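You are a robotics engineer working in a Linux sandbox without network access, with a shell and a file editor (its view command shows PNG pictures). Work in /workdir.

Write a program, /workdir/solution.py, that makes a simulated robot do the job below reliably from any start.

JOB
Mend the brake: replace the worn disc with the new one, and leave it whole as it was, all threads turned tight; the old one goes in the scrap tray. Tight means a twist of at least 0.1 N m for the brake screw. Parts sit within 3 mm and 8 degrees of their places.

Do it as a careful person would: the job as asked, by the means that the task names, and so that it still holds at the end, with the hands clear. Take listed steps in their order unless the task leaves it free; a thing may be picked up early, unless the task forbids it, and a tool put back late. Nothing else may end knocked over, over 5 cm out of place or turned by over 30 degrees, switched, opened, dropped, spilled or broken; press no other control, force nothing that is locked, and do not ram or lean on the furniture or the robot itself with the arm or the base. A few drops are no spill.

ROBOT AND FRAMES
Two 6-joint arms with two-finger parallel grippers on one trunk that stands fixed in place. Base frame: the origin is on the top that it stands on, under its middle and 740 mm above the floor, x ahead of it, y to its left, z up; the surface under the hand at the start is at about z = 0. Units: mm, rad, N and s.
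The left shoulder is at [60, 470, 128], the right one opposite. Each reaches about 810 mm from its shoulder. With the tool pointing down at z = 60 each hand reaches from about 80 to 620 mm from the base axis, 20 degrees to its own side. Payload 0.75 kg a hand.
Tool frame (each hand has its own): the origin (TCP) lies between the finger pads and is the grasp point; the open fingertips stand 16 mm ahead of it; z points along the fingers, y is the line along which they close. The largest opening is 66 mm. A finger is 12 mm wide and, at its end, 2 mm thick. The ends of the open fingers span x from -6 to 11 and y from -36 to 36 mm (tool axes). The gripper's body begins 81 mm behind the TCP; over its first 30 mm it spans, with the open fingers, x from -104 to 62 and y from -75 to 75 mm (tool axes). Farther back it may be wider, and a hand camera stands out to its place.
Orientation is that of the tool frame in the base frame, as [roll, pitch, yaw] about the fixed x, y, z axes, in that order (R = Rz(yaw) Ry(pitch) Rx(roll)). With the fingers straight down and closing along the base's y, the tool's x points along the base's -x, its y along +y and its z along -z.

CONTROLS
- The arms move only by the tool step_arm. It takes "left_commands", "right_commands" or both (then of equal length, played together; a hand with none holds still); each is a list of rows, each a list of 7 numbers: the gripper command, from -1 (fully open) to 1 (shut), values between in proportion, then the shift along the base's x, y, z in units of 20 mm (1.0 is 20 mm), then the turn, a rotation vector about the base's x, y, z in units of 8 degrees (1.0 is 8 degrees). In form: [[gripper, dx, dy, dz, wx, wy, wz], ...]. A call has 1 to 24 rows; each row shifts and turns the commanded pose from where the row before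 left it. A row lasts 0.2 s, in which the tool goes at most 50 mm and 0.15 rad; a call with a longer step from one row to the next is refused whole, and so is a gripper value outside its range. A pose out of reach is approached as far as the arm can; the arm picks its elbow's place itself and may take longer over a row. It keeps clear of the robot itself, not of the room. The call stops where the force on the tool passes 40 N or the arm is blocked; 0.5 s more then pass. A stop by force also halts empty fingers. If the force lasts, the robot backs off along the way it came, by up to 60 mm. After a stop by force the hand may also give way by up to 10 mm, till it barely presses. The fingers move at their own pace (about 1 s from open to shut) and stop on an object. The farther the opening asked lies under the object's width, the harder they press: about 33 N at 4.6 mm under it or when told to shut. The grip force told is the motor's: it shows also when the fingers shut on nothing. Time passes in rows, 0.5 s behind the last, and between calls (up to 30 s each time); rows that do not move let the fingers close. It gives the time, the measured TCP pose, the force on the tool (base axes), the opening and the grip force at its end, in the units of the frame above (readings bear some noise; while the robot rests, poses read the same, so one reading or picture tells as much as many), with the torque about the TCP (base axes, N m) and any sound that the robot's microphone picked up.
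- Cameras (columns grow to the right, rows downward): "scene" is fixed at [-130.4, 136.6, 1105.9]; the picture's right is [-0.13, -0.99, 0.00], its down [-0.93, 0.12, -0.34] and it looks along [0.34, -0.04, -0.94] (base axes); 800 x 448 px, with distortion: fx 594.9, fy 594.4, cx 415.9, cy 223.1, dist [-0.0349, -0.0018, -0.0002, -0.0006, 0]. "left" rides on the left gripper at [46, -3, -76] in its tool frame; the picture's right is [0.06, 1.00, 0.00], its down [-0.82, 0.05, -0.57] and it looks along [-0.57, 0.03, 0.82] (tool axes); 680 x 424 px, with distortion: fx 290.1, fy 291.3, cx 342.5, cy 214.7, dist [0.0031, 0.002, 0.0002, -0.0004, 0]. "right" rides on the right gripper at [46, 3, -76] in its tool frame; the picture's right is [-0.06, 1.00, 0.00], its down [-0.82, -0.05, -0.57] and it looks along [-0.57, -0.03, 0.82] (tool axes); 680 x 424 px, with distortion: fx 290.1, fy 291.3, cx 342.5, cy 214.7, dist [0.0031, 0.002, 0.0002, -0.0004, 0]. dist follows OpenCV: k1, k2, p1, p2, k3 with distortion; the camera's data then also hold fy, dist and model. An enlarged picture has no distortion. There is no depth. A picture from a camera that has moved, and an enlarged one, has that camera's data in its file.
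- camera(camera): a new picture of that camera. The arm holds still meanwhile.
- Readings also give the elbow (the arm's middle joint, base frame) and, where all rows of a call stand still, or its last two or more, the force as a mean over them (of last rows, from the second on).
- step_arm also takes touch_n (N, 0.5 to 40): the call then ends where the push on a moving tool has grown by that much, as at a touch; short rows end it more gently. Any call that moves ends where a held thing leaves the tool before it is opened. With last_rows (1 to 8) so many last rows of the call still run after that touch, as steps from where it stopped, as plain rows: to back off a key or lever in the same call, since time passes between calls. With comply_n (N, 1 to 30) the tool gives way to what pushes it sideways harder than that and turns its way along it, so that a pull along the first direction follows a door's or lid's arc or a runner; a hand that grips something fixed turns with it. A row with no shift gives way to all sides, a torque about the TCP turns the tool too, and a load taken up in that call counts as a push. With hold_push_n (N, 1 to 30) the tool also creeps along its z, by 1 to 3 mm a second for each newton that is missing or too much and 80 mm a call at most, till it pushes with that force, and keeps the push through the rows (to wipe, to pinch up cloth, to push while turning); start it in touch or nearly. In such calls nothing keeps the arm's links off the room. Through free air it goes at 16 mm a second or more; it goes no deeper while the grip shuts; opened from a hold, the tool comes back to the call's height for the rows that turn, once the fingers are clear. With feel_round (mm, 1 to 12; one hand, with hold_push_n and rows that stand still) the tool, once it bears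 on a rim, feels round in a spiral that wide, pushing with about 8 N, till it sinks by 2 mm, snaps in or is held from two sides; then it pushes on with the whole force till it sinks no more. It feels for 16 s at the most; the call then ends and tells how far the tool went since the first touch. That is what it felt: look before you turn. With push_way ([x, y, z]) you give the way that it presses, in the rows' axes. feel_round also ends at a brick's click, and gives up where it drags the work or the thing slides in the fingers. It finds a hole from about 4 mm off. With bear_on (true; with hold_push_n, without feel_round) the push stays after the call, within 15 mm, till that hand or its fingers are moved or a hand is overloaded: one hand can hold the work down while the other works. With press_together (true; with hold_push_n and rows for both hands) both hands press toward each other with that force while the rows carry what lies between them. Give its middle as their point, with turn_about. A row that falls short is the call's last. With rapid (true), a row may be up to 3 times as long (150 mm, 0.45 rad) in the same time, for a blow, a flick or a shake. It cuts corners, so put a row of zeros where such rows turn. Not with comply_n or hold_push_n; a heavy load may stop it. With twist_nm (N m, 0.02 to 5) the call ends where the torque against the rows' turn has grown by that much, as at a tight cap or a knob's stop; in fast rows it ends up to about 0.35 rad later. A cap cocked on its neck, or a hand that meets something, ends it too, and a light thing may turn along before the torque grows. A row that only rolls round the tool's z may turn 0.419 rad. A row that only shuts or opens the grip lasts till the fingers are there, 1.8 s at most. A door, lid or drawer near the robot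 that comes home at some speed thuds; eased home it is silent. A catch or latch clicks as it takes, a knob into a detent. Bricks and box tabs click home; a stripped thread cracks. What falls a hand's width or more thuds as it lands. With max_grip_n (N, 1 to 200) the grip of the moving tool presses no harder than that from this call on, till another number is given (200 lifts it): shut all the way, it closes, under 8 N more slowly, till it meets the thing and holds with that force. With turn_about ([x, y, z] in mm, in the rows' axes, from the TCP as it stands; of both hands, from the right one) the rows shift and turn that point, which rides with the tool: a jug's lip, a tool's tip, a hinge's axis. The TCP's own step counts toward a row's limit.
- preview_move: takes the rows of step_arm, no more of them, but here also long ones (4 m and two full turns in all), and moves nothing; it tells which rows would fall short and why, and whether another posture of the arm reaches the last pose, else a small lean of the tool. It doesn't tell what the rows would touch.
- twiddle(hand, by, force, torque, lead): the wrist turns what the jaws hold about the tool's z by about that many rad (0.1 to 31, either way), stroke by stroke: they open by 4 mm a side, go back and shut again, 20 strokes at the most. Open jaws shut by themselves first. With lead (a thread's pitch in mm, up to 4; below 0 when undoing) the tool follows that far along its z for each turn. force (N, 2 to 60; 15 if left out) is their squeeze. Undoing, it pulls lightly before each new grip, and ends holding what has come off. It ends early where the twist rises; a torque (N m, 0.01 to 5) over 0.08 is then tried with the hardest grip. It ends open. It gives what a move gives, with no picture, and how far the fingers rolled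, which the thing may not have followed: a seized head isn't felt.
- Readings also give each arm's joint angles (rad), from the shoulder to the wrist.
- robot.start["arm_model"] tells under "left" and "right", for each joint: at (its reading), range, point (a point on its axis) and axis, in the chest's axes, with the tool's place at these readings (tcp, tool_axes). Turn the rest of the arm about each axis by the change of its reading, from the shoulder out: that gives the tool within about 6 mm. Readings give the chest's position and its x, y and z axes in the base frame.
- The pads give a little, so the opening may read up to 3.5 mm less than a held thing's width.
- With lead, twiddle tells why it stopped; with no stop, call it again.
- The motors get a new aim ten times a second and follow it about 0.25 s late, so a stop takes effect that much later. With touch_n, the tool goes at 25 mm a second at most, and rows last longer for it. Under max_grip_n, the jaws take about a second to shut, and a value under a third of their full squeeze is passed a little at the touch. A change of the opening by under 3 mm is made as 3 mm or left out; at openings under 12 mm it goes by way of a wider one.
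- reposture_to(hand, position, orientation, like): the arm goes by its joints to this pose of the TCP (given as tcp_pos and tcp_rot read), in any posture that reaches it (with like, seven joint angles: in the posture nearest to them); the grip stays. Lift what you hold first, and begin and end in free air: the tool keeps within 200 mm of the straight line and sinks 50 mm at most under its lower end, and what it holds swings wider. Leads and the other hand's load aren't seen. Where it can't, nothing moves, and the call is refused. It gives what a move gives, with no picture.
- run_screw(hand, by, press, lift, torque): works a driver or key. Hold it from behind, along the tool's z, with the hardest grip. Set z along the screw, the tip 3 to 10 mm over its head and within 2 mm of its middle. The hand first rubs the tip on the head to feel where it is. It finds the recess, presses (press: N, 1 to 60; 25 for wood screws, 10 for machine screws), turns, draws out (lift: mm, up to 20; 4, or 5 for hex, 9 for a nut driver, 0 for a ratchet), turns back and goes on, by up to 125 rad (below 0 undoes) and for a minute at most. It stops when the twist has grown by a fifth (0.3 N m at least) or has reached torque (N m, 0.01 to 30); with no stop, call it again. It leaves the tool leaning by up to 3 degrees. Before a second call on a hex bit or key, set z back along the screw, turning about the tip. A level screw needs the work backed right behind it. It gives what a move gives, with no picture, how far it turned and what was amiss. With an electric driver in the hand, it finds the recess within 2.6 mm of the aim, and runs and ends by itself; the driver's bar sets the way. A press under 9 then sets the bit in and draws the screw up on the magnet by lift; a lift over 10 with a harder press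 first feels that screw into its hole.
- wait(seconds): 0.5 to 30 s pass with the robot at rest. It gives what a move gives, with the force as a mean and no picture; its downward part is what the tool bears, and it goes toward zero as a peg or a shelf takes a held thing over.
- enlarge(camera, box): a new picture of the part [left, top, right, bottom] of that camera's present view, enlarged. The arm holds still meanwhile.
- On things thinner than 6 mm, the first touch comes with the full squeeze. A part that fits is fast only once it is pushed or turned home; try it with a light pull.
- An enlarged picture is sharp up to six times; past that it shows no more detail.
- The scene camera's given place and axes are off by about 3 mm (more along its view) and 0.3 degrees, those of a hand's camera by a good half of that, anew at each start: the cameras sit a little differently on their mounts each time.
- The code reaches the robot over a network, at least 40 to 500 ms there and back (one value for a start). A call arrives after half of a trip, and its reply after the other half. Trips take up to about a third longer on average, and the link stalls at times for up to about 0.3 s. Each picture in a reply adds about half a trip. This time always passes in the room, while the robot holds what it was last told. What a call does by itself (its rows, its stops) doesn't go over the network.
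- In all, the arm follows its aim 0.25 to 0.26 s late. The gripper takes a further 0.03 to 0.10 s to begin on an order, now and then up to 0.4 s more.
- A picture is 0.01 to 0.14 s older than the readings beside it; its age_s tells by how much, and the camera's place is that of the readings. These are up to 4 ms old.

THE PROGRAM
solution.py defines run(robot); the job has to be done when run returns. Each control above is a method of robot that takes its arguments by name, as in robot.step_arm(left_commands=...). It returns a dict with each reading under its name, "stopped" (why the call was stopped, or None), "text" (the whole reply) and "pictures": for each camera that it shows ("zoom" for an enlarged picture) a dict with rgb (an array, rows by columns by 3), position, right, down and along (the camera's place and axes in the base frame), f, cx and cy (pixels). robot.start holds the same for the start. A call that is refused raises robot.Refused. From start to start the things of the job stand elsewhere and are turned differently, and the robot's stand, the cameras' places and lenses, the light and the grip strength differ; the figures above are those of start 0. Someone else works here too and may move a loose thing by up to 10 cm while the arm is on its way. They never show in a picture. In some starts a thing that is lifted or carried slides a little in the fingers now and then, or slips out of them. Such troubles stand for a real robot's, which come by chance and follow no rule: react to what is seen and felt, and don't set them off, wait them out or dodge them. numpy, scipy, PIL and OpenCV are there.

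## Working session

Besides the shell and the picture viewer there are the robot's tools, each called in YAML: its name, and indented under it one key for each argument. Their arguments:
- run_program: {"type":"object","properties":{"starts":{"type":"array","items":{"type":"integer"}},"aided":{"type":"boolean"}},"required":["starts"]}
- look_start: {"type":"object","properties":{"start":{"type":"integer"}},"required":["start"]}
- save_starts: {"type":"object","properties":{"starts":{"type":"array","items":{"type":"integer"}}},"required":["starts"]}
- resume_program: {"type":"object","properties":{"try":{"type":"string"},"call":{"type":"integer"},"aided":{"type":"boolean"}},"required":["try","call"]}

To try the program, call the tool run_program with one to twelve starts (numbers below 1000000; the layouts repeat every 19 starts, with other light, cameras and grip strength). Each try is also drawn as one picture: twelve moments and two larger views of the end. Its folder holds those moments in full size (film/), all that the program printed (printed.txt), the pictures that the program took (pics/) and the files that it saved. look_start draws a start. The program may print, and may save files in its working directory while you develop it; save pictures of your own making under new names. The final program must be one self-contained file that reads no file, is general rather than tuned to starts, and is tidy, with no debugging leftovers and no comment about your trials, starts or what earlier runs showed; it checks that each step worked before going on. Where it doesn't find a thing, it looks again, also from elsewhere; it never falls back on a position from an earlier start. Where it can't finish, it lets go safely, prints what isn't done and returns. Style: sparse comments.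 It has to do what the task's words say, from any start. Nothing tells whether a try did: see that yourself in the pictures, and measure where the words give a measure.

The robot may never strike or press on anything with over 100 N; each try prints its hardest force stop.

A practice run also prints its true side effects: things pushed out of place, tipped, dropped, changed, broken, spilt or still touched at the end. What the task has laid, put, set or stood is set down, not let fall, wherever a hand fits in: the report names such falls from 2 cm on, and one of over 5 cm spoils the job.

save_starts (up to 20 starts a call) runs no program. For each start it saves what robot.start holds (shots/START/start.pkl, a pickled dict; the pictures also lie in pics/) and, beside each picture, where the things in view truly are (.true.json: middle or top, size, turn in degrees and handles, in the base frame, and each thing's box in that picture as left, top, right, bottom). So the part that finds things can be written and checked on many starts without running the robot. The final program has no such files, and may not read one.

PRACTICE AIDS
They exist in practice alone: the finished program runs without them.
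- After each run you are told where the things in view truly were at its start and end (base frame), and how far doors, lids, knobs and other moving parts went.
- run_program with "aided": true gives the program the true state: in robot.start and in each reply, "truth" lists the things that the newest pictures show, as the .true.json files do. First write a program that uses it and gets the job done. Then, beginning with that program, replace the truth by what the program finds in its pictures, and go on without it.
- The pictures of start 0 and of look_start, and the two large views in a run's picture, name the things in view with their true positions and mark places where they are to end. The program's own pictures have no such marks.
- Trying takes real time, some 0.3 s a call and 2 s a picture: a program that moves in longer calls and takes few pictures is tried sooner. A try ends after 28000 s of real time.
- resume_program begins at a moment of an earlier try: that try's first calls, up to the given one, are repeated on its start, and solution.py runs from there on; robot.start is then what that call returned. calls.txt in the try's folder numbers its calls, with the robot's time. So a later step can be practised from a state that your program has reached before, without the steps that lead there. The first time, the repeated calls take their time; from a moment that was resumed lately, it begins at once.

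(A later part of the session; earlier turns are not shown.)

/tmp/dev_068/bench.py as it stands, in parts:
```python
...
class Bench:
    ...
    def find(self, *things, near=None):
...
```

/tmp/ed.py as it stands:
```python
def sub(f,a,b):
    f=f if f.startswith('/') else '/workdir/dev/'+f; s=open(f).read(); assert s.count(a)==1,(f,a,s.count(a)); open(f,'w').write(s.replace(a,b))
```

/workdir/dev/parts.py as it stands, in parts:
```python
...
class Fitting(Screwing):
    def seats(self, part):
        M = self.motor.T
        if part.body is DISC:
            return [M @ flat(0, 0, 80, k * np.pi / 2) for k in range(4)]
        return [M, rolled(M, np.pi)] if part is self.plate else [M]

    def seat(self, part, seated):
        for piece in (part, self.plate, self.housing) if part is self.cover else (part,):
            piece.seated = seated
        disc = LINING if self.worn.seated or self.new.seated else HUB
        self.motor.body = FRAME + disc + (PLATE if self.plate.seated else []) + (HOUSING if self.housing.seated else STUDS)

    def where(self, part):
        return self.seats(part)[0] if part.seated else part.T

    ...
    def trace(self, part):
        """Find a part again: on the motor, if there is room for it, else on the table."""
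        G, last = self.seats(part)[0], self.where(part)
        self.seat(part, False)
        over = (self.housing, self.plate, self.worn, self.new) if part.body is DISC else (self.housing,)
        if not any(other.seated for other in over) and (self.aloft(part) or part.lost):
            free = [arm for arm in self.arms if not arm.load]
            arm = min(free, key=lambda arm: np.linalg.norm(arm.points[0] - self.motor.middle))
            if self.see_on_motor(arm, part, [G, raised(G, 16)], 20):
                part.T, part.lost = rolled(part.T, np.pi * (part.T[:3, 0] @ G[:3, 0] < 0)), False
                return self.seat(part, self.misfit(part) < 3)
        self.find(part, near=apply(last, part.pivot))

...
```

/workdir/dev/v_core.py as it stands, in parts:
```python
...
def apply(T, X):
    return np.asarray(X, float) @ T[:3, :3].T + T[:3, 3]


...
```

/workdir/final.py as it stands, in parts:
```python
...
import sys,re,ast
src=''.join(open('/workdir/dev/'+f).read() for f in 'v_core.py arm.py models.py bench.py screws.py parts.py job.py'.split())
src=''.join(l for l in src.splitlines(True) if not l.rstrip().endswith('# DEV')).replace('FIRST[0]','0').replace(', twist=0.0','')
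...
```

View /workdir/runs/068_start94/film.png

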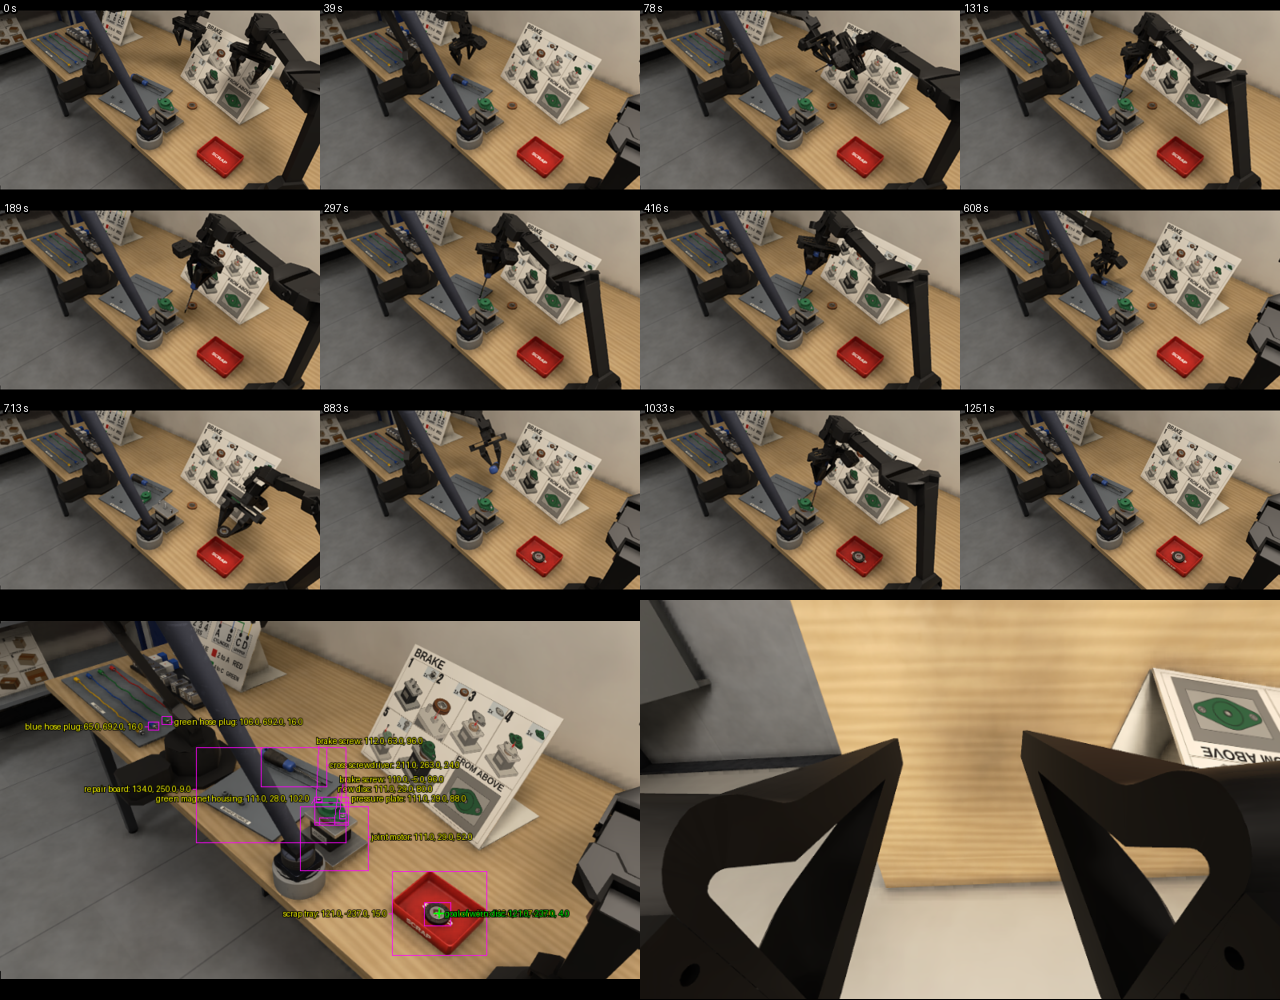

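```bash
cd /workdir; sleep 120; cat /tmp/m1a.txt /tmp/m1b.txt | grep -v 'saved' | cut -c1-200 | head -150; ps aux | grep mock | head
```

```text
taking the cover off: the plate has slipped out
fitting the new disc: the new disc can't be put aside
fitting the new disc: the new disc can't be put aside
fitting the new disc: the new disc can't be put aside
fitting the new disc: the new disc can't be put aside
fitting the new disc: the new disc can't be put aside
fitting the new disc: the new disc can't be put aside
fitting the new disc: the new disc can't be put aside
Not done: fitting the new disc; putting the cover back; tightening the screws; putting the driver back
== layout 0 sim 733 s, 403 calls, cpu 12 s {1: np.float64(4.0), -1: np.float64(4.0)} []
taking the cover off: the plate has slipped out
putting the driver back: the driver was missed
The brake is mended.
== layout 1 sim 1104 s, 693 calls, cpu 10 s {1: np.float64(0.0), -1: np.float64(0.0)} []
putting the cover back: the housing was missed
putting the cover back: the housing can't be put aside
putting the cover back: the housing can't be put aside
putting the cover back: the housing can't be put aside
putting the cover back: the housing can't be put aside
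putting the cover back: the housing can't be put aside
putting the cover back: the housing can't be put aside
Not done: putting the cover back; tightening the screws; putting the driver back
== layout 2 sim 715 s, 430 calls, cpu 10 s {1: np.float64(4.0), -1: np.float64(4.0)} []
putting the cover back: the plate has slipped out
putting the cover back: the plate can't be put aside
putting the cover back: the plate can't be put aside
putting the cover back: the plate can't be put aside
putting the cover back: the plate can't be put aside
putting the cover back: the plate can't be put aside
putting the cover back: the plate can't be put aside
Not done: putting the cover back; tightening the screws; putting the driver back
== layout 3 sim 766 s, 463 calls, cpu 9 s {1: np.float64(4.0), -1: np.float64(4.0)} []
taking the cover off: the plate has slipped out
The brake is mended.
== layout 4 sim 1062 s, 677 calls, cpu 12 s {1: np.float64(0.0), -1: np.float64(0.0)} []
   !! 717.9 force []
putting the cover back: force
The brake is mended.
== layout 5 sim 1065 s, 651 calls, cpu 8 s {1: np.float64(0.0), -1: np.float64(0.0)} []
taking the cover off: the plate has slipped out
putting the worn disc in the scrap tray: the worn disc is out of reach
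Traceback (most recent call last):
  File "/workdir/solution.py", line 2087, in work
    step()
    ~~~~^^
  File "/workdir/solution.py", line 2024, in discard
    self.scrap(self.worn)
    ~~~~~~~~~~^^^^^^^^^^^
  File "/workdir/solution.py", line 1861, in scrap
    arm, G = self.take(part, [self.tray.T @ flat(0, 0, 8, a) for a in np.radians(range(0, 360, 20))])
             ~~~~~~~~~^^^^^^^^^^^^^^^^^^^^^^^^^^^^^^^^^^^^^^^^^^^^^^^^^^^^^^^^^^^^^^^^^^^^^^^^^^^^^^^
  File "/workdir/solution.py", line 1771, in take
    arm, G = self.grasp(part, goals)
             ~~~~~~~~~~^^^^^^^^^^^^^
  File "/workdir/solution.py", line 1738, in grasp
    raise Failed(f"the {part.name} is out of reach")
solution.Failed: the worn disc is out of reach

During handling of the above exception, another exception occurred:

Traceback (most recent call last):
  File "/workdir/solution.py", line 2102, in work
    self.look_again()
    ~~~~~~~~~~~~~~~^^
  File "/workdir/solution.py", line 2077, in look_again
    self.trace(thing)
    ~~~~~~~~~~^^^^^^^
  File "/workdir/solution.py", line 1940, in trace
    if not any(other.seated for other in over) and (self.aloft(part) or part.lost):
                                                    ~~~~~~~~~~^^^^^^
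  File "/workdir/solution.py", line 1633, in aloft
    return apply(self.where(part) if T is None else T, part.pivot)[2] > 50
           ~~~~~^^^^^^^^^^^^^^^^^^^^^^^^^^^^^^^^^^^^^^^^^^^^^^^^^^
  File "/workdir/solution.py", line 40, in apply
    return np.asarray(X, float) @ T[:3, :3].T + T[:3, 3]
                                  ~^^^^^^^^
TypeError: 'NoneType' object is not subscriptable
== layout 6 sim 500 s, 283 calls, cpu 6 s {1: np.float64(4.0), -1: np.float64(4.0)} []
The brake is mended.
== layout 7 sim 1017 s, 645 calls, cpu 9 s {1: np.float64(0.0), -1: np.float64(0.0)} []
taking the cover off: the cover was missed
Traceback (most recent call last):
  File "/workdir/solution.py", line 2087, in work
    step()
    ~~~~^^
  File "/workdir/solution.py", line 2018, in open
    self.put_aside(part)
    ~~~~~~~~~~~~~~^^^^^^
  File "/workdir/solution.py", line 1822, in put_aside
    return self.set_down(*self.take(part, goals))
                          ~~~~~~~~~^^^^^^^^^^^^^
  File "/workdir/solution.py", line 1771, in take
    arm, G = self.grasp(part, goals)
             ~~~~~~~~~~^^^^^^^^^^^^^
  File "/workdir/solution.py", line 1758, in grasp
    raise Failed(f"the {part.name} was missed")
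solution.Failed: the cover was missed

During handling of the above exception, another exception occurred:

Traceback (most recent call last):
  File "/workdir/solution.py", line 2102, in work
    self.look_again()
    ~~~~~~~~~~~~~~~^^
  File "/workdir/solution.py", line 2077, in look_again
    self.trace(thing)
    ~~~~~~~~~~^^^^^^^
  File "/workdir/solution.py", line 1940, in trace
    if not any(other.seated for other in over) and (self.aloft(part) or part.lost):
                                                    ~~~~~~~~~~^^^^^^
  File "/workdir/solution.py", line 1633, in aloft
    return apply(self.where(part) if T is None else T, part.pivot)[2] > 50
           ~~~~~^^^^^^^^^^^^^^^^^^^^^^^^^^^^^^^^^^^^^^^^^^^^^^^^^^
  File "/workdir/solution.py", line 40, in apply
    return np.asarray(X, float) @ T[:3, :3].T + T[:3, 3]
                                  ~^^^^^^^^
TypeError: 'NoneType' object is not subscriptable
== layout 8 sim 511 s, 280 calls, cpu 4 s {1: np.float64(4.0), -1: np.float64(4.0)} []
taking the cover off: the plate has slipped out
tightening the screws: the driver was missed
The brake is mended.
== layout 9 sim 1073 s, 684 calls, cpu 8 s {1: np.float64(0.0), -1: np.float64(0.0)} []
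taking the cover off: the plate has slipped out
The brake is mended.
== layout 10 sim 1005 s, 638 calls, cpu 9 s {1: np.float64(0.0), -1: np.float64(0.0)} []
taking the cover off: the plate has slipped out
The brake is mended.
== layout 11 sim 1042 s, 667 calls, cpu 9 s {1: np.float64(0.0), -1: np.float64(0.0)} []
undoing the screws: the driver slipped out of the hand
taking the cover off: the plate has slipped out
   !! 1044.5 force []
tightening the screws: force
The brake is mended.
== layout 12 sim 1175 s, 735 calls, cpu 11 s {1: np.float64(0.0), -1: np.float64(0.0)} []
undoing the screws: the driver slipped out of the hand
undoing the screws: the driver is out of reach
undoing the screws: the driver is out of reach
undoing the screws: the driver is out of reach
undoing the screws: the driver is out of reach
undoing the screws: the driver is out of reach
undoing the screws: the driver is out of reach
Not done: undoing the screws; laying the driver down; taking the cover off; putting the worn disc in the scrap tray; fitting the new disc; putting the cover back; tightening the screws; putting the dr
== layout 13 sim 337 s, 193 calls, cpu 4 s {1: np.float64(4.0), -1: np.float64(3.6866211465600474)} []
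taking the cover off: the plate has slipped out
putting the cover back: the plate was missed
The brake is mended.
== layout 14 sim 1043 s, 667 calls, cpu 10 s {1: np.float64(0.0), -1: np.float64(0.0)} []
The brake is mended.
== layout 15 sim 974 s, 607 calls, cpu 8 s {1: np.float64(0.0), -1: np.float64(0.0)} []
undoing the screws: the driver slipped out of the hand
agent    16625  0.0  0.0   4320  2652 ?        S    03:52   0:00 grep mock
```

```bash
cd /workdir; tail -30 /tmp/m1b.txt | cut -c1-220; cat dev/mock.py
```

```text
During handling of the above exception, another exception occurred:

Traceback (most recent call last):
  File "/workdir/solution.py", line 2102, in work
    self.look_again()
    ~~~~~~~~~~~~~~~^^
  File "/workdir/solution.py", line 2077, in look_again
    self.trace(thing)
    ~~~~~~~~~~^^^^^^^
  File "/workdir/solution.py", line 1940, in trace
    if not any(other.seated for other in over) and (self.aloft(part) or part.lost):
                                                    ~~~~~~~~~~^^^^^^
  File "/workdir/solution.py", line 1633, in aloft
    return apply(self.where(part) if T is None else T, part.pivot)[2] > 50
           ~~~~~^^^^^^^^^^^^^^^^^^^^^^^^^^^^^^^^^^^^^^^^^^^^^^^^^^
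  File "/workdir/solution.py", line 40, in apply
    return np.asarray(X, float) @ T[:3, :3].T + T[:3, 3]
                                  ~^^^^^^^^
TypeError: 'NoneType' object is not subscriptable
== layout 17 sim 503 s, 278 calls, cpu 7 s {1: np.float64(4.0), -1: np.float64(4.0)} []
saved step1 at 14 t 32.7
undoing the screws: the driver was missed
undoing the screws: the driver slipped out of the hand
undoing the screws: a place is out of reach
undoing the screws: a place is out of reach
undoing the screws: a place is out of reach
undoing the screws: a place is out of reach
undoing the screws: a place is out of reach
Not done: undoing the screws; laying the driver down; taking the cover off; putting the worn disc in the scrap tray; fitting the new disc; putting the cover back; tightening the screws; putting the driver back
== layout 18 sim 411 s, 244 calls, cpu 5 s {1: np.float64(4.0), -1: np.float64(4.0)} []
"""Kinematic smoke test of solution.py: python mock.py [fault rate] layouts..."""
import sys, pickle, time, os, traceback; os.chdir('/tmp'); sys.path.insert(0,'/workdir'); sys.dont_write_bytecode=True
import numpy as np
import solution as S
from solution import *
L=pickle.load(open('/workdir/dev/layouts.pkl','rb'))
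class Refused(Exception): pass
class Mock:
    Refused=Refused
    def __init__(self,k,rate,seed):
        self.start=pickle.load(open(f'/workdir/shots/{k}/start.pkl','rb')); self._n=0; self.t=0; self.rng=np.random.default_rng(seed); self.rate=rate
        self.kin={s:Arm(self,s) for s in ('left','right')}
        self.st={s:dict(aim=a.read,q=a.q.copy(),c=a.q.copy(),w=66.0,F=np.zeros(3)) for s,a in self.kin.items()}
        self.rise={1:0.0,-1:0.0}; self.job=None; self.notes=[]
    def fault(self,k=1): return self.rng.random()<self.rate*k
    def reply(self,stopped=None,text='clock'):
        self._n+=1; o=dict(clock=round(self.t,1),stopped=stopped,text=text,pictures={})
        for s,a in self.kin.items():
            st=self.st[s]; T=a.forward(st['q'])
            o.update({s+'_tcp_pos':T[:3,3],s+'_tcp_rot':Rotation.from_matrix(T[:3,:3]).as_euler('xyz'),s+'_joint angles':np.insert(st['q'],2,0),s+'_grip_width':st['w'],s+'_ft_force':st['F'],s+'_torque':T[:3,2]*st.get('tw',0),s+'_grasp_force':0})
        return o
    def pic(self,camera):
        p=dict(self.start['pictures'][camera]); p['rgb']=np.full_like(p['rgb'],128); self.t+=.25; o=self.reply(); o['pictures']={camera:p,'zoom':p}; return o
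    def camera(self,camera): return self.pic(camera)
    def enlarge(self,camera,box):
        assert box[2]>box[0] and box[3]>box[1] and min(box)>=0,box
        return self.pic(camera)
    def reposture_to(self,hand,position,orientation,like):
        st=self.st[hand]; st['c']=np.delete(like,2); st['q']=st['c']-DROOP; st['aim']=self.kin[hand].forward(st['c']); self.t+=3; return self.reply()
    def step_arm(self,twist_nm=None,max_grip_n=None,**kw):
        (key,rows),=kw.items(); s=key.split('_')[0]; a,st=self.kin[s],self.st[s]; job=self.job; arm=job.arms[s=='right']
        assert 1<=len(rows)<=24; text='clock'; stopped=None; roll0=st['q'][5]
        for r in rows:
            r=np.array(r); v=np.radians(r[4:]*8); A=st['aim']; assert np.isfinite(r).all() and abs(r[0])<=1
            pure=np.linalg.norm(r[1:4])*20<1 and np.linalg.norm(np.cross(v,A[:3,2]))<0.01
            assert np.linalg.norm(r[1:4])*20<=50 and np.linalg.norm(v)<=(0.419 if pure else 0.15),r
            st['aim']=pose(A[:3,3]+r[1:4]*20,rot(v)@A[:3,:3]); c=a.solve(st['aim'],st['c']); lim=a.limits+(-.008,.008)
            if np.any(c<lim[:,0]) or np.any(c>lim[:,1]) or np.abs(a.forward(c)-st['aim']).max()>.1:
                text='out of reach'; self.notes.append(('reach',s,self.t,np.round(c,2))); c=np.clip(c,*lim.T)
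            st['c']=c; free=c-DROOP-(arm.bias-arm.droop)+self.rng.normal(0,.0015,6)
            st['q']=np.clip(st['q'],free-FRICTION_BAND,free+FRICTION_BAND); self.t+=.2
        T,J=a.forward(st['q'],True); st['F']=np.zeros(3); st['tw']=0; M=job.motor.T; pen=0
        if isinstance(arm.load,Part):
            P=T@arm.hold; low=apply(P,arm.load.foot*UP); near=np.linalg.norm(low[:2]-M[:2,3])<20
            pen=(apply(job.seats(arm.load)[0],arm.load.foot*UP)[2] if near else 4)-low[2]
        elif arm.load and from_behind(arm):
            tip=(T@arm.hold)[:3,3]
            for e in (1,-1):
                h=apply(M,(e*34,0,103+self.rise[e]))
                if np.linalg.norm(tip[:2]-h[:2])<9 and tip[2]<h[2]-3:
                    pen=h[2]-3-tip[2]; turn=(st['q'][5]-roll0)*a.spin
                    if abs(turn)>.2:
                        self.rise[e]=np.clip(self.rise[e]-turn/6.28*.8,0,4)
                        if self.rise[e]==0 and turn>0:
                            st['tw']=-.4
                            if twist_nm: stopped='the torque grew'
        if pen>0: st['q'][1]+=pen/J[2,1]; st['F'][2]=2*pen
        opening=(1-rows[-1][0])*33
        if opening>0: st['w']=opening
        elif not arm.load and (st['w']>30 and st.get('open',1)):
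            st['w']=22.4; tip=tip_of(T)
            if not any(f.name in('grip_driver','pass_on') for f in traceback.extract_stack()):
                st['w']=[f for f,_ in traceback.walk_stack(None) if f.f_code.co_name=='grasp'][0].f_locals['part'].span
            if self.fault(8): st['w']=0
        elif arm.load and self.fault(.15): st['w']=0
        st['open']=opening>0
        if self.fault(.1): stopped='force'
        if stopped: st['aim']=a.forward(st['q'])
        self.t+=.75; return self.reply(stopped,text)
def one(k,rate,seed):
    S.fit_pose=lambda views,body,T,*a,**kw:(T,0.9,100)
    r=Mock(k,rate,seed)
    S.fit_pose=lambda views,body,T,*a,**kw:(T,0.9 if not r.fault() else .3,100)
    S.locate=lambda view,body,guesses,*a,**kw:(guesses[0],0.9 if not r.fault(2) else .3,100)
    g=lambda n,z=0: flat(*L[k][n]['centre'][:2],z,np.radians(L[k][n]['yaw']))
    D=(g('cross screwdriver',24) if 'cross screwdriver' in L[k] else flat(70,-235,24,1.5))@pose((102,0,0),np.c_[UP,(0,1,0),(-1,0,0)])
    D=pickle.load(open('/workdir/dev/drivers.pkl','rb')).get(k,D)
    true=dict(motor=g('joint motor'),tray=g('scrap tray'),driver=D); true['new disc']=g('new disc',L[k]['new disc']['centre'][2])
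    def spot(self,thing,camera,view):
        if r.fault(10): return False
        T=true[thing.name] if thing.T is None else thing.T
        if isinstance(thing,Part) and np.hypot(*(apply(T,thing.pivot)-self.motor.middle)[:2])<105: T=pose((0,np.sign(T[1,3]-self.motor.T[1,3])*120,0))@T
        thing.T=thing.settled(T); thing.lost=False; return True
    S.Bench.spot=spot
    def rise(self,screw):
        RISE(self,screw); x=r.rise[screw.end]-.2; screw.place(x,x-1.2,x+1.7); return screw.rise
    S.Screwing.measure=rise
    def peaks(view,uv,n,reach,keep=5): return np.zeros((len(uv),1)),np.full((len(uv),1),0.1 if gone[0] else 0.8)
    gone=[False]; S.edge_peaks=peaks; S.screws_hang=lambda v,T: not gone[0]
    def apart(self):
        gone[0]=r.fault(60); return APART(self)
    S.Fitting.came_apart=apart
    def on(self,arm,part,guesses,reach):
        if reach and r.rng.random()<.6: return False
        ok=ON(self,arm,part,guesses,reach)
        if ok and part is self.cover: part.T=rolled(part.T,.05)
        return ok
    S.Fitting.see_on_motor=on
    init=S.Job.__init__
    def spy(self,robot): r.job=self; init(self,robot)
    S.Job.__init__=spy; t=time.time()
    try: S.run(r)
    except Exception: traceback.print_exc(limit=-5,file=sys.stdout)
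    S.Job.__init__=init
    print('== layout',k,'sim %.0f s, %d calls, cpu %.0f s'%(r.t,r._n,time.time()-t),r.rise,r.notes[:3],flush=True)
RISE,APART,ON=S.Screwing.measure,S.Fitting.came_apart,S.Fitting.see_on_motor
class P(pickle.Pickler):
    def reducer_override(self,o):
        assert getattr(type(o),'__module__','')!='solution',o
        return NotImplemented
S.pickle=type('x',(),dict(dump=staticmethod(lambda o,f:P(f).dump(o))))
if os.environ.get('V'): S.log=print
rate=float(sys.argv[1])
for k in sys.argv[2:]: one(int(k)%19,rate,int(k))
```

```bash
cd /workdir; cat /tmp/ed.py; python - <<'E'
import sys; sys.path.insert(0,'/tmp')
from ed import sub
sub('parts.py','''        G, last = self.seats(part)[0], self.where(part)
        self.seat(part, False)
''','''        G, part.T = self.seats(part)[0], self.where(part)
        self.seat(part, False)
''')
sub('parts.py','''        self.find(part, near=apply(last, part.pivot))''','''        self.find(part, near=part.middle)''')
E
cat dev/models.py
```

```text
def sub(f,a,b):
    f=f if f.startswith('/') else '/workdir/dev/'+f; s=open(f).read(); assert s.count(a)==1,(f,a,s.count(a)); open(f,'w').write(s.replace(a,b))


# ---------------------------------------------------------------- things

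WORKSPACE = 460.0  # the things of the job lie within this distance of the trunk
PITCH = 34.0  # from the shaft to each screw
HEAD_TOP, THREAD = 103.0, 4.0
FRAME = [slab("base", 60, 50, 0, 14, 1), slab("body", 30, 30, 14, 66, 2, 0), slab("top", 46, 31, 66, 76, 1),
         Rim("face", oblong(59, 49, 14.05)), Rim("face", oblong(45, 30, 76.05))]
PLATE = [Solid("plate", [lozenge(84), lozenge(92)])]
BORES = [Rim("bore", circle(r, 92.05, x)) for x, r in ((0, 4.8), (PITCH, 6), (-PITCH, 6))]
HOUSING = [Solid("flange", [lozenge(92), lozenge(98.5), lozenge(99, .5)]), drum("boss", 19, 99, 112, bevel=1),
           Rim("face", circle(18, 112.05)), Rim("hole", circle(5.45, 112.05)), *(drum("head", 5.3, 99, 105, x, 1, 0.0) for x in (PITCH, -PITCH))]
COVER = PLATE + HOUSING
BARE = FRAME + [Solid("cover", [lozenge(76), lozenge(99), circle(19, 112)], 0)]
TRUNK = [drum("foot", 52, 0, 75), drum("pole", 32, 75, 180)]
HEAD = [drum("head", 5.3, 99, 103, bevel=1.1), Rim("top", circle(4.2, 103.05))]
STUDS = [drum("shaft", 4, 84, 104, bevel=0.8), Rim("end", circle(3.2, 104.05)),
         *(drum("post", 5.5, 76, 92, x, 0.8) for x in (PITCH, -PITCH)), *(Rim("top", circle(r, 92.05, x)) for x in (PITCH, -PITCH) for r in (3.9, 4.65))]
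HUB = [Solid("hub", [oblong(7, 7, 76), oblong(7, 7, 83.2), oblong(6.2, 6.2, 84)], 0), Rim("top", oblong(6.2, 6.2, 84.05))]
LINING = [drum("disc", 23, 76, 84), Rim("core", circle(14, 84.05))]
WHOLE = FRAME + LINING + COVER
DISC = [drum("disc", 23, -4, 4), Rim("core", circle(14, 4.05)), Rim("hole", oblong(7.4, 7.4, 4.05))]
TRAY = [Solid("tray", [rounded(65, 54.6, 7.8, z) for z in (0, 26.4)]),
        Rim("brim", rounded(65, 54.6, 7.8, 26.45)), Rim("inside", rounded(62.7, 52.3, 5.7, 26.45))]


def squarish(r, z, power=2.7):
    points = circle(1, 0, n=40)
    return points * r / (np.abs(points) ** power).sum(1, keepdims=True) ** (1 / power) + z * UP


# The driver's frame: the origin at its tip, z toward its handle, x up as it lies.
DRIVER = [Solid("shaft", [circle(r, z, n=24) for z, r in ((0, 0.7), (3, 2.5), (6, 3), (103, 3))]),
          Solid("collar", [squarish(r, z) for z, r in ((101.8, 7), (104, 10.6), (107, 12), (111, 12.1), (117, 11.1))]),
          Solid("waist", [squarish(10.9, z) for z in (112, 130)], 0),
          Solid("grip", [squarish(r, z) for z, r in ((126.1, 11.8), (136, 13.5), (146, 14.75), (156, 15), (187, 15.1),
                                                     (195, 14.6), (199, 13.3), (202, 8.2), (203.6, 4))]),
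          Rim("band", squarish(11.9, 126)), Rim("band", squarish(15.2, 186.8))]


def driver_guesses(view):
    """Poses in which the handle's blue collar, dark grip and blue end all fall on their colours."""
    blue, dark = colour_mask(view, "blue"), colour_mask(view, "dark")
    marks = [(z, blue) for z in (108, 114, 120, 191, 195, 199)] + [(z, dark & ~blue) for z in range(134, 184, 8)]
    for patch in patches(view, "blue", 30, 80, 2200):
        for at in (114, 195):
            poses = [flat(*patch[:2, 3], 24, yaw) @ pose((at, 0, 0), np.c_[UP, (0, 1, 0), (-1, 0, 0)])
                     for yaw in np.radians(np.arange(0, 360, 3))]
            uv = view.pixels(np.vstack([apply(T, [(6, 0, z) for z, _ in marks]) for T in poses]))
            hits = [mask[round(v), round(u)] if seen else 0.4
                    for (u, v), seen, (_, mask) in zip(uv, view.inside(uv), marks * len(poses))]
            score = np.reshape(hits, (len(poses), -1)).mean(1)
            best = np.argmax(sum(np.roll(score, k) for k in range(-4, 5)))
            if score[best] > 0.6:
                yield poses[best]


class Thing:
    """Something to be found and handled; T is its pose as last seen."""

    def __init__(self, name, body, pivot, heights, spread, turns, guesses, least=0.6, narrowest=0.0, weight=0.0):
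        self.name, self.body, self.pivot, self.heights, self.spread = name, body, np.array(pivot, float), heights, spread
        self.turns, self.least, self.narrowest, self.weight = turns, least, narrowest, weight
        self.guesses = guesses or self.outlines
        points = np.vstack([piece.points for piece in body])
        low, high = points.min(0), points.max(0)
        self.corners = np.array([np.where([k & 1, k & 2, k & 4], high, low) for k in range(8)])
        self.T, self.seated, self.lost = None, False, False

    @property
    def middle(self):
        return apply(self.T, self.pivot)

    def off(self, T, point):
        return np.linalg.norm(apply(T, self.pivot) - point)

    def differs(self, T, by, degrees):
        return self.off(T, self.middle) > by or abs(wrap(heading(T) - heading(self.T))) > np.radians(degrees)

    def settled(self, T, way=UP):
        """T shifted along a way to a height at which the thing can lie."""
        z = apply(T, self.pivot)[2]
        return pose(way * (np.clip(z, *self.heights) - z) / way[2]) @ T

    def fit(self, view, guesses, reach, others=(), turns=(0,), doubt=1.0, least=None):
        """The thing's pose near one of the guesses, or None where the picture doesn't bear it out."""
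        spread = np.multiply(self.spread, doubt)
        T, share, count = best_fit(locate(view, self.body, [spun(guess, self.pivot, turn) for turn in np.radians(turns)],
                                          spread, others, reach, self.pivot) for guess in guesses)
        if reach > 15 and share < 0.88 and isinstance(self, Part) and self.T is not None:
            tilted = locate(view, self.body, self.cocked(T), spread, others, 0, self.pivot)
            T, share, count = tilted if tilted[1] > max(share + 0.08, 0.7) else (T, share, count)
        log("  fit", self.name, "%.2f %d" % (share, count), apply(T, self.pivot), apply(T, self.pivot) - apply(guesses[0], self.pivot), np.degrees(rotvec(inv(guesses[0]) @ T)))  # DEV
        return T if share > (least or self.least) and count > 20 else None


class Part(Thing):
    """A flat part, gripped across its middle. In its own frame, its underside is at foot and the fingertips go to level.
    Its last snug mm onto the motor are a close fit."""

    def __init__(self, name, body, foot, level, span, snug, weight, ways, tilts, sides, turns, guesses):
        super().__init__(name, body, (0, 0, foot + 4), (4, 15), (8, 8, 6, 6, 6, 6), turns, guesses, 0.6, span - 10, weight)
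        self.foot, self.span, self.snug = foot, span, snug
        self.length, self.radius = self.corners[-1, :2]
        self.grips = []
        for toward, awkward in ways:
            for tilt in tilts:
                H = leaning(level * UP, np.radians(toward), np.radians(tilt), 5.2 - abs(tilt) / 12)
                for side in sides:
                    axis = pose(level * UP) @ flat(0, 0, 0, np.radians(toward))
                    swung = axis @ pose(R=rot((np.radians(side), 0, 0))) @ inv(axis) @ H
                    self.grips.append((awkward + (tilt / 28) ** 2 - min(tilt, 0) / 30 + (side / 5) ** 2, raised(swung, 0.25 * abs(side))))
        self.grips.sort(key=lambda grip: grip[0])

    def outlines(self, view):
        """The few places on the table, around where the part was last, at which its edges show best."""
        x, y, found = *self.middle[:2], []
        guesses = [flat(x, y, 2 - self.foot, turn) for turn in np.radians(self.turns)]
        for T in search_pose(view.from_above(np.array([x, y, 10]), 300), self.body, guesses, (), 260, self.pivot, 0, 3):
            if self.off(T, 0) < WORKSPACE and all(self.off(T, apply(other, self.pivot)) > 40 for other in found):
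                found.append(T)
        return found[:3]

    def cocked(self, T):
        """T tilted every way."""
        at = pose(self.pivot)
        return [T @ at @ pose(R=rot(0.35 * axis)) @ inv(at) for axis in circle(1, 0, n=6)]


def by_colour(kind, z, least, most, up=0.0):
    return lambda view: (raised(T, up) for T in patches(view, kind, z, least, most))


def block(T, top, a=0.0, b=0.0, r=0.0, x=0.0, y=0.0):
    """A rounded box that stands on the table, for keeping clear of things."""
    return (*apply(T, (x, y, 0))[:2], heading(T), a, b, r, top)


def gaps(points, blocks):
    """Distance of points (..., 3) from the nearest block."""
    x, y, yaw, a, b, r, top = np.array(blocks).T
    dx, dy = points[..., :1] - x, points[..., 1:2] - y
    u, v = np.abs(dx * np.cos(yaw) + dy * np.sin(yaw)) - a, np.abs(dy * np.cos(yaw) - dx * np.sin(yaw)) - b
    side = np.hypot(np.maximum(u, 0), np.maximum(v, 0)) + np.minimum(np.maximum(u, v), 0) - r
    over = points[..., 2:] - top
    return (np.hypot(np.maximum(side, 0), np.maximum(over, 0)) + np.minimum(np.maximum(side, over), 0)).min(-1)
```

```bash
cd /workdir; ./mk.sh "" bench.py screws.py parts.py job.py && python dev/mock.py 0.004 6 8 17 | grep -v 'saved\|!!' | cut -c1-200 | head -30; cp solution.py /tmp/sol_069.py; rm -rf /tmp/dev_069; cp -r dev /tmp/dev_069
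```

```text
taking the cover off: the plate has slipped out
putting the worn disc in the scrap tray: the worn disc is out of reach
putting the worn disc in the scrap tray: the worn disc is out of reach
putting the worn disc in the scrap tray: the worn disc is out of reach
putting the worn disc in the scrap tray: the worn disc is out of reach
putting the worn disc in the scrap tray: the worn disc is out of reach
putting the worn disc in the scrap tray: the worn disc is out of reach
putting the worn disc in the scrap tray: the worn disc is out of reach
Not done: putting the worn disc in the scrap tray; fitting the new disc; putting the cover back; tightening the screws; putting the driver back
== layout 6 sim 614 s, 342 calls, cpu 10 s {1: np.float64(4.0), -1: np.float64(4.0)} []
taking the cover off: the cover was missed
tightening the screws: the driver slipped out of the hand
putting the driver back: a place is out of reach
putting the driver back: a place is out of reach
putting the driver back: a place is out of reach
putting the driver back: a place is out of reach
putting the driver back: a place is out of reach
putting the driver back: a place is out of reach
putting the driver back: a place is out of reach
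Not done: putting the driver back
== layout 8 sim 1188 s, 760 calls, cpu 11 s {1: np.float64(0.0), -1: np.float64(0.0)} []
taking the cover off: the cover was missed
putting the cover back: the cover can't be put aside
putting the cover back: the cover can't be put aside
putting the cover back: the cover can't be put aside
putting the cover back: the cover can't be put aside
putting the cover back: the cover can't be put aside
putting the cover back: the cover can't be put aside
putting the cover back: the cover can't be put aside
Not done: putting the cover back; tightening the screws; putting the driver back
```

```bash
cd /workdir; V=1 python dev/mock.py 0.004 6 | grep -v '^  fit\|^  driver\|held\|hover\|touch\|TURNED\|saved' | cut -c1-220 | grep -B12 -A8 -m1 "slipped out" ; echo ------; V=1 python dev/mock.py 0.004 17 | grep -v '^  driver\|held\|hover\|touch\|TURNED\|saved' | cut -c1-220 | grep -B25 -A3 -m1 "can't be put"
```

```text
plan cover 0.57 left lean 16 cam [ 0.8  -0.54  0.28] [130. 110.   8.]
plan cover 0.57 left lean 16 cam [ 0.8  -0.54  0.28] [130. 110.   8.]
take cover [-0.07 -0.08  1.11] [-0.78 -0.15  0.06] [0. 0. 0.] 421.1
   gripped 50 [-0.07 -0.08  1.11] [-0.78 -0.15  0.06] [0. 0. 0.]
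       lower [-0.14  0.45  3.8 ] [0. 0. 0.] L 453 step 4.5 borne -6.9
       lower [-0.55  0.68 -0.15] [0. 0. 0.] L 453 step 4.5 borne -6.9
   lifted [-0.55  0.68 -9.15] [1.07 0.43 0.04] [0. 0. 0.]
       lower [ -1.89   3.03 -35.66] [0. 0. 0.] L 369 step 4.5 borne 1.5
       lower [ -1.37   1.43 -30.34] [0. 0. 0.] L 369 step 4.5 borne 1.5
       lower [ -0.81  -0.25 -25.01] [0.   0.   0.95] L 369 step 4.5 borne 2.5
       lower [ -0.82  -0.24 -25.06] [0.   0.   8.54] L 369 step 4.5 borne 10.1
   down [-0.82 -0.24 -0.06] [0.   0.   8.54]
taking the cover off: the plate has slipped out
TROUBLE taking the cover off the plate has slipped out 460.7
plan worn disc inf
putting the worn disc in the scrap tray: the worn disc is out of reach
TROUBLE putting the worn disc in the scrap tray the worn disc is out of reach 488.7
plan worn disc inf
putting the worn disc in the scrap tray: the worn disc is out of reach
TROUBLE putting the worn disc in the scrap tray the worn disc is out of reach 507.8
plan worn disc inf
------
       lower [-0.1   0.29 -0.67] [0. 0. 0.] L 412 step 4.5 borne -2.0
       lower [0.02 0.6  3.9 ] [0. 0. 0.] L 412 step 4.5 borne -2.0
  fit new disc 0.90 100 [179.01 -75.5  100.6 ] [0. 0. 0.] [0. 0. 0.]
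  fit motor 0.90 100 [179. -75.  90.] [0. 0. 0.] [0. 0. 0.]
   sunk [  0.02   0.6  -20.6 ] [ 1.44 -0.36 -0.05] [0. 0. 0.]
  fit new disc 0.90 100 [178.84 -74.96  94.46] [0. 0. 0.] [0. 0. 0.]
  fit motor 0.90 100 [179. -75.  90.] [0. 0. 0.] [0. 0. 0.]
  fit new disc 0.90 100 [179.1  -74.46  91.18] [0. 0. 0.] [0. 0. 0.]
  fit motor 0.90 100 [179. -75.  90.] [0. 0. 0.] [0. 0. 0.]
       lower [ 0.09 -0.01 -1.47] [0. 0. 0.] L 412 step 4.5 borne -2.0
       lower [0.32 0.59 3.95] [0. 0. 0.] L 412 step 4.5 borne -2.0
  fit new disc 0.90 100 [178.72 -75.48  80.55] [0. 0. 0.] [0. 0. 0.]
  fit motor 0.90 100 [179. -75.  90.] [0. 0. 0.] [0. 0. 0.]
   sunk [ 0.32  0.59 -0.55] [ 1.55 -0.49  0.02] [0. 0. 0.]
       lower [ 0.34  0.66 -0.99] [0.   0.   8.81] L 411 step 4.5 borne 6.8
       lower [ 0.38  0.75 -0.99] [ 0.    0.   16.47] L 411 step 7.4 borne 14.5
   seated [0.38 0.75 0.01] [ 1.65 -0.53  0.01] [ 0.    0.   16.47]
  fit motor 0.90 100 [179. -75.  90.] [0. 0. 0.] [0. 0. 0.]
  fit new disc 0.90 100 [179. -75.  80.] [0. 0. 0.] [0. 0. 0.]
  fit motor 0.90 100 [179. -75.  90.] [0. 0. 0.] [0. 0. 0.]
  fit new disc 0.90 100 [179. -75.  80.] [0. 0. 0.] [0. 0. 0.]
  fit motor 0.90 100 [179. -75.  90.] [0. 0. 0.] [0. 0. 0.]
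   left [ 0.  0. 80.] [ 0.  0. 90.] misfit 0.0 []
plan cover inf
plan cover inf
putting the cover back: the cover can't be put aside
TROUBLE putting the cover back the cover can't be put aside 600.6
plan cover inf
plan cover inf
```

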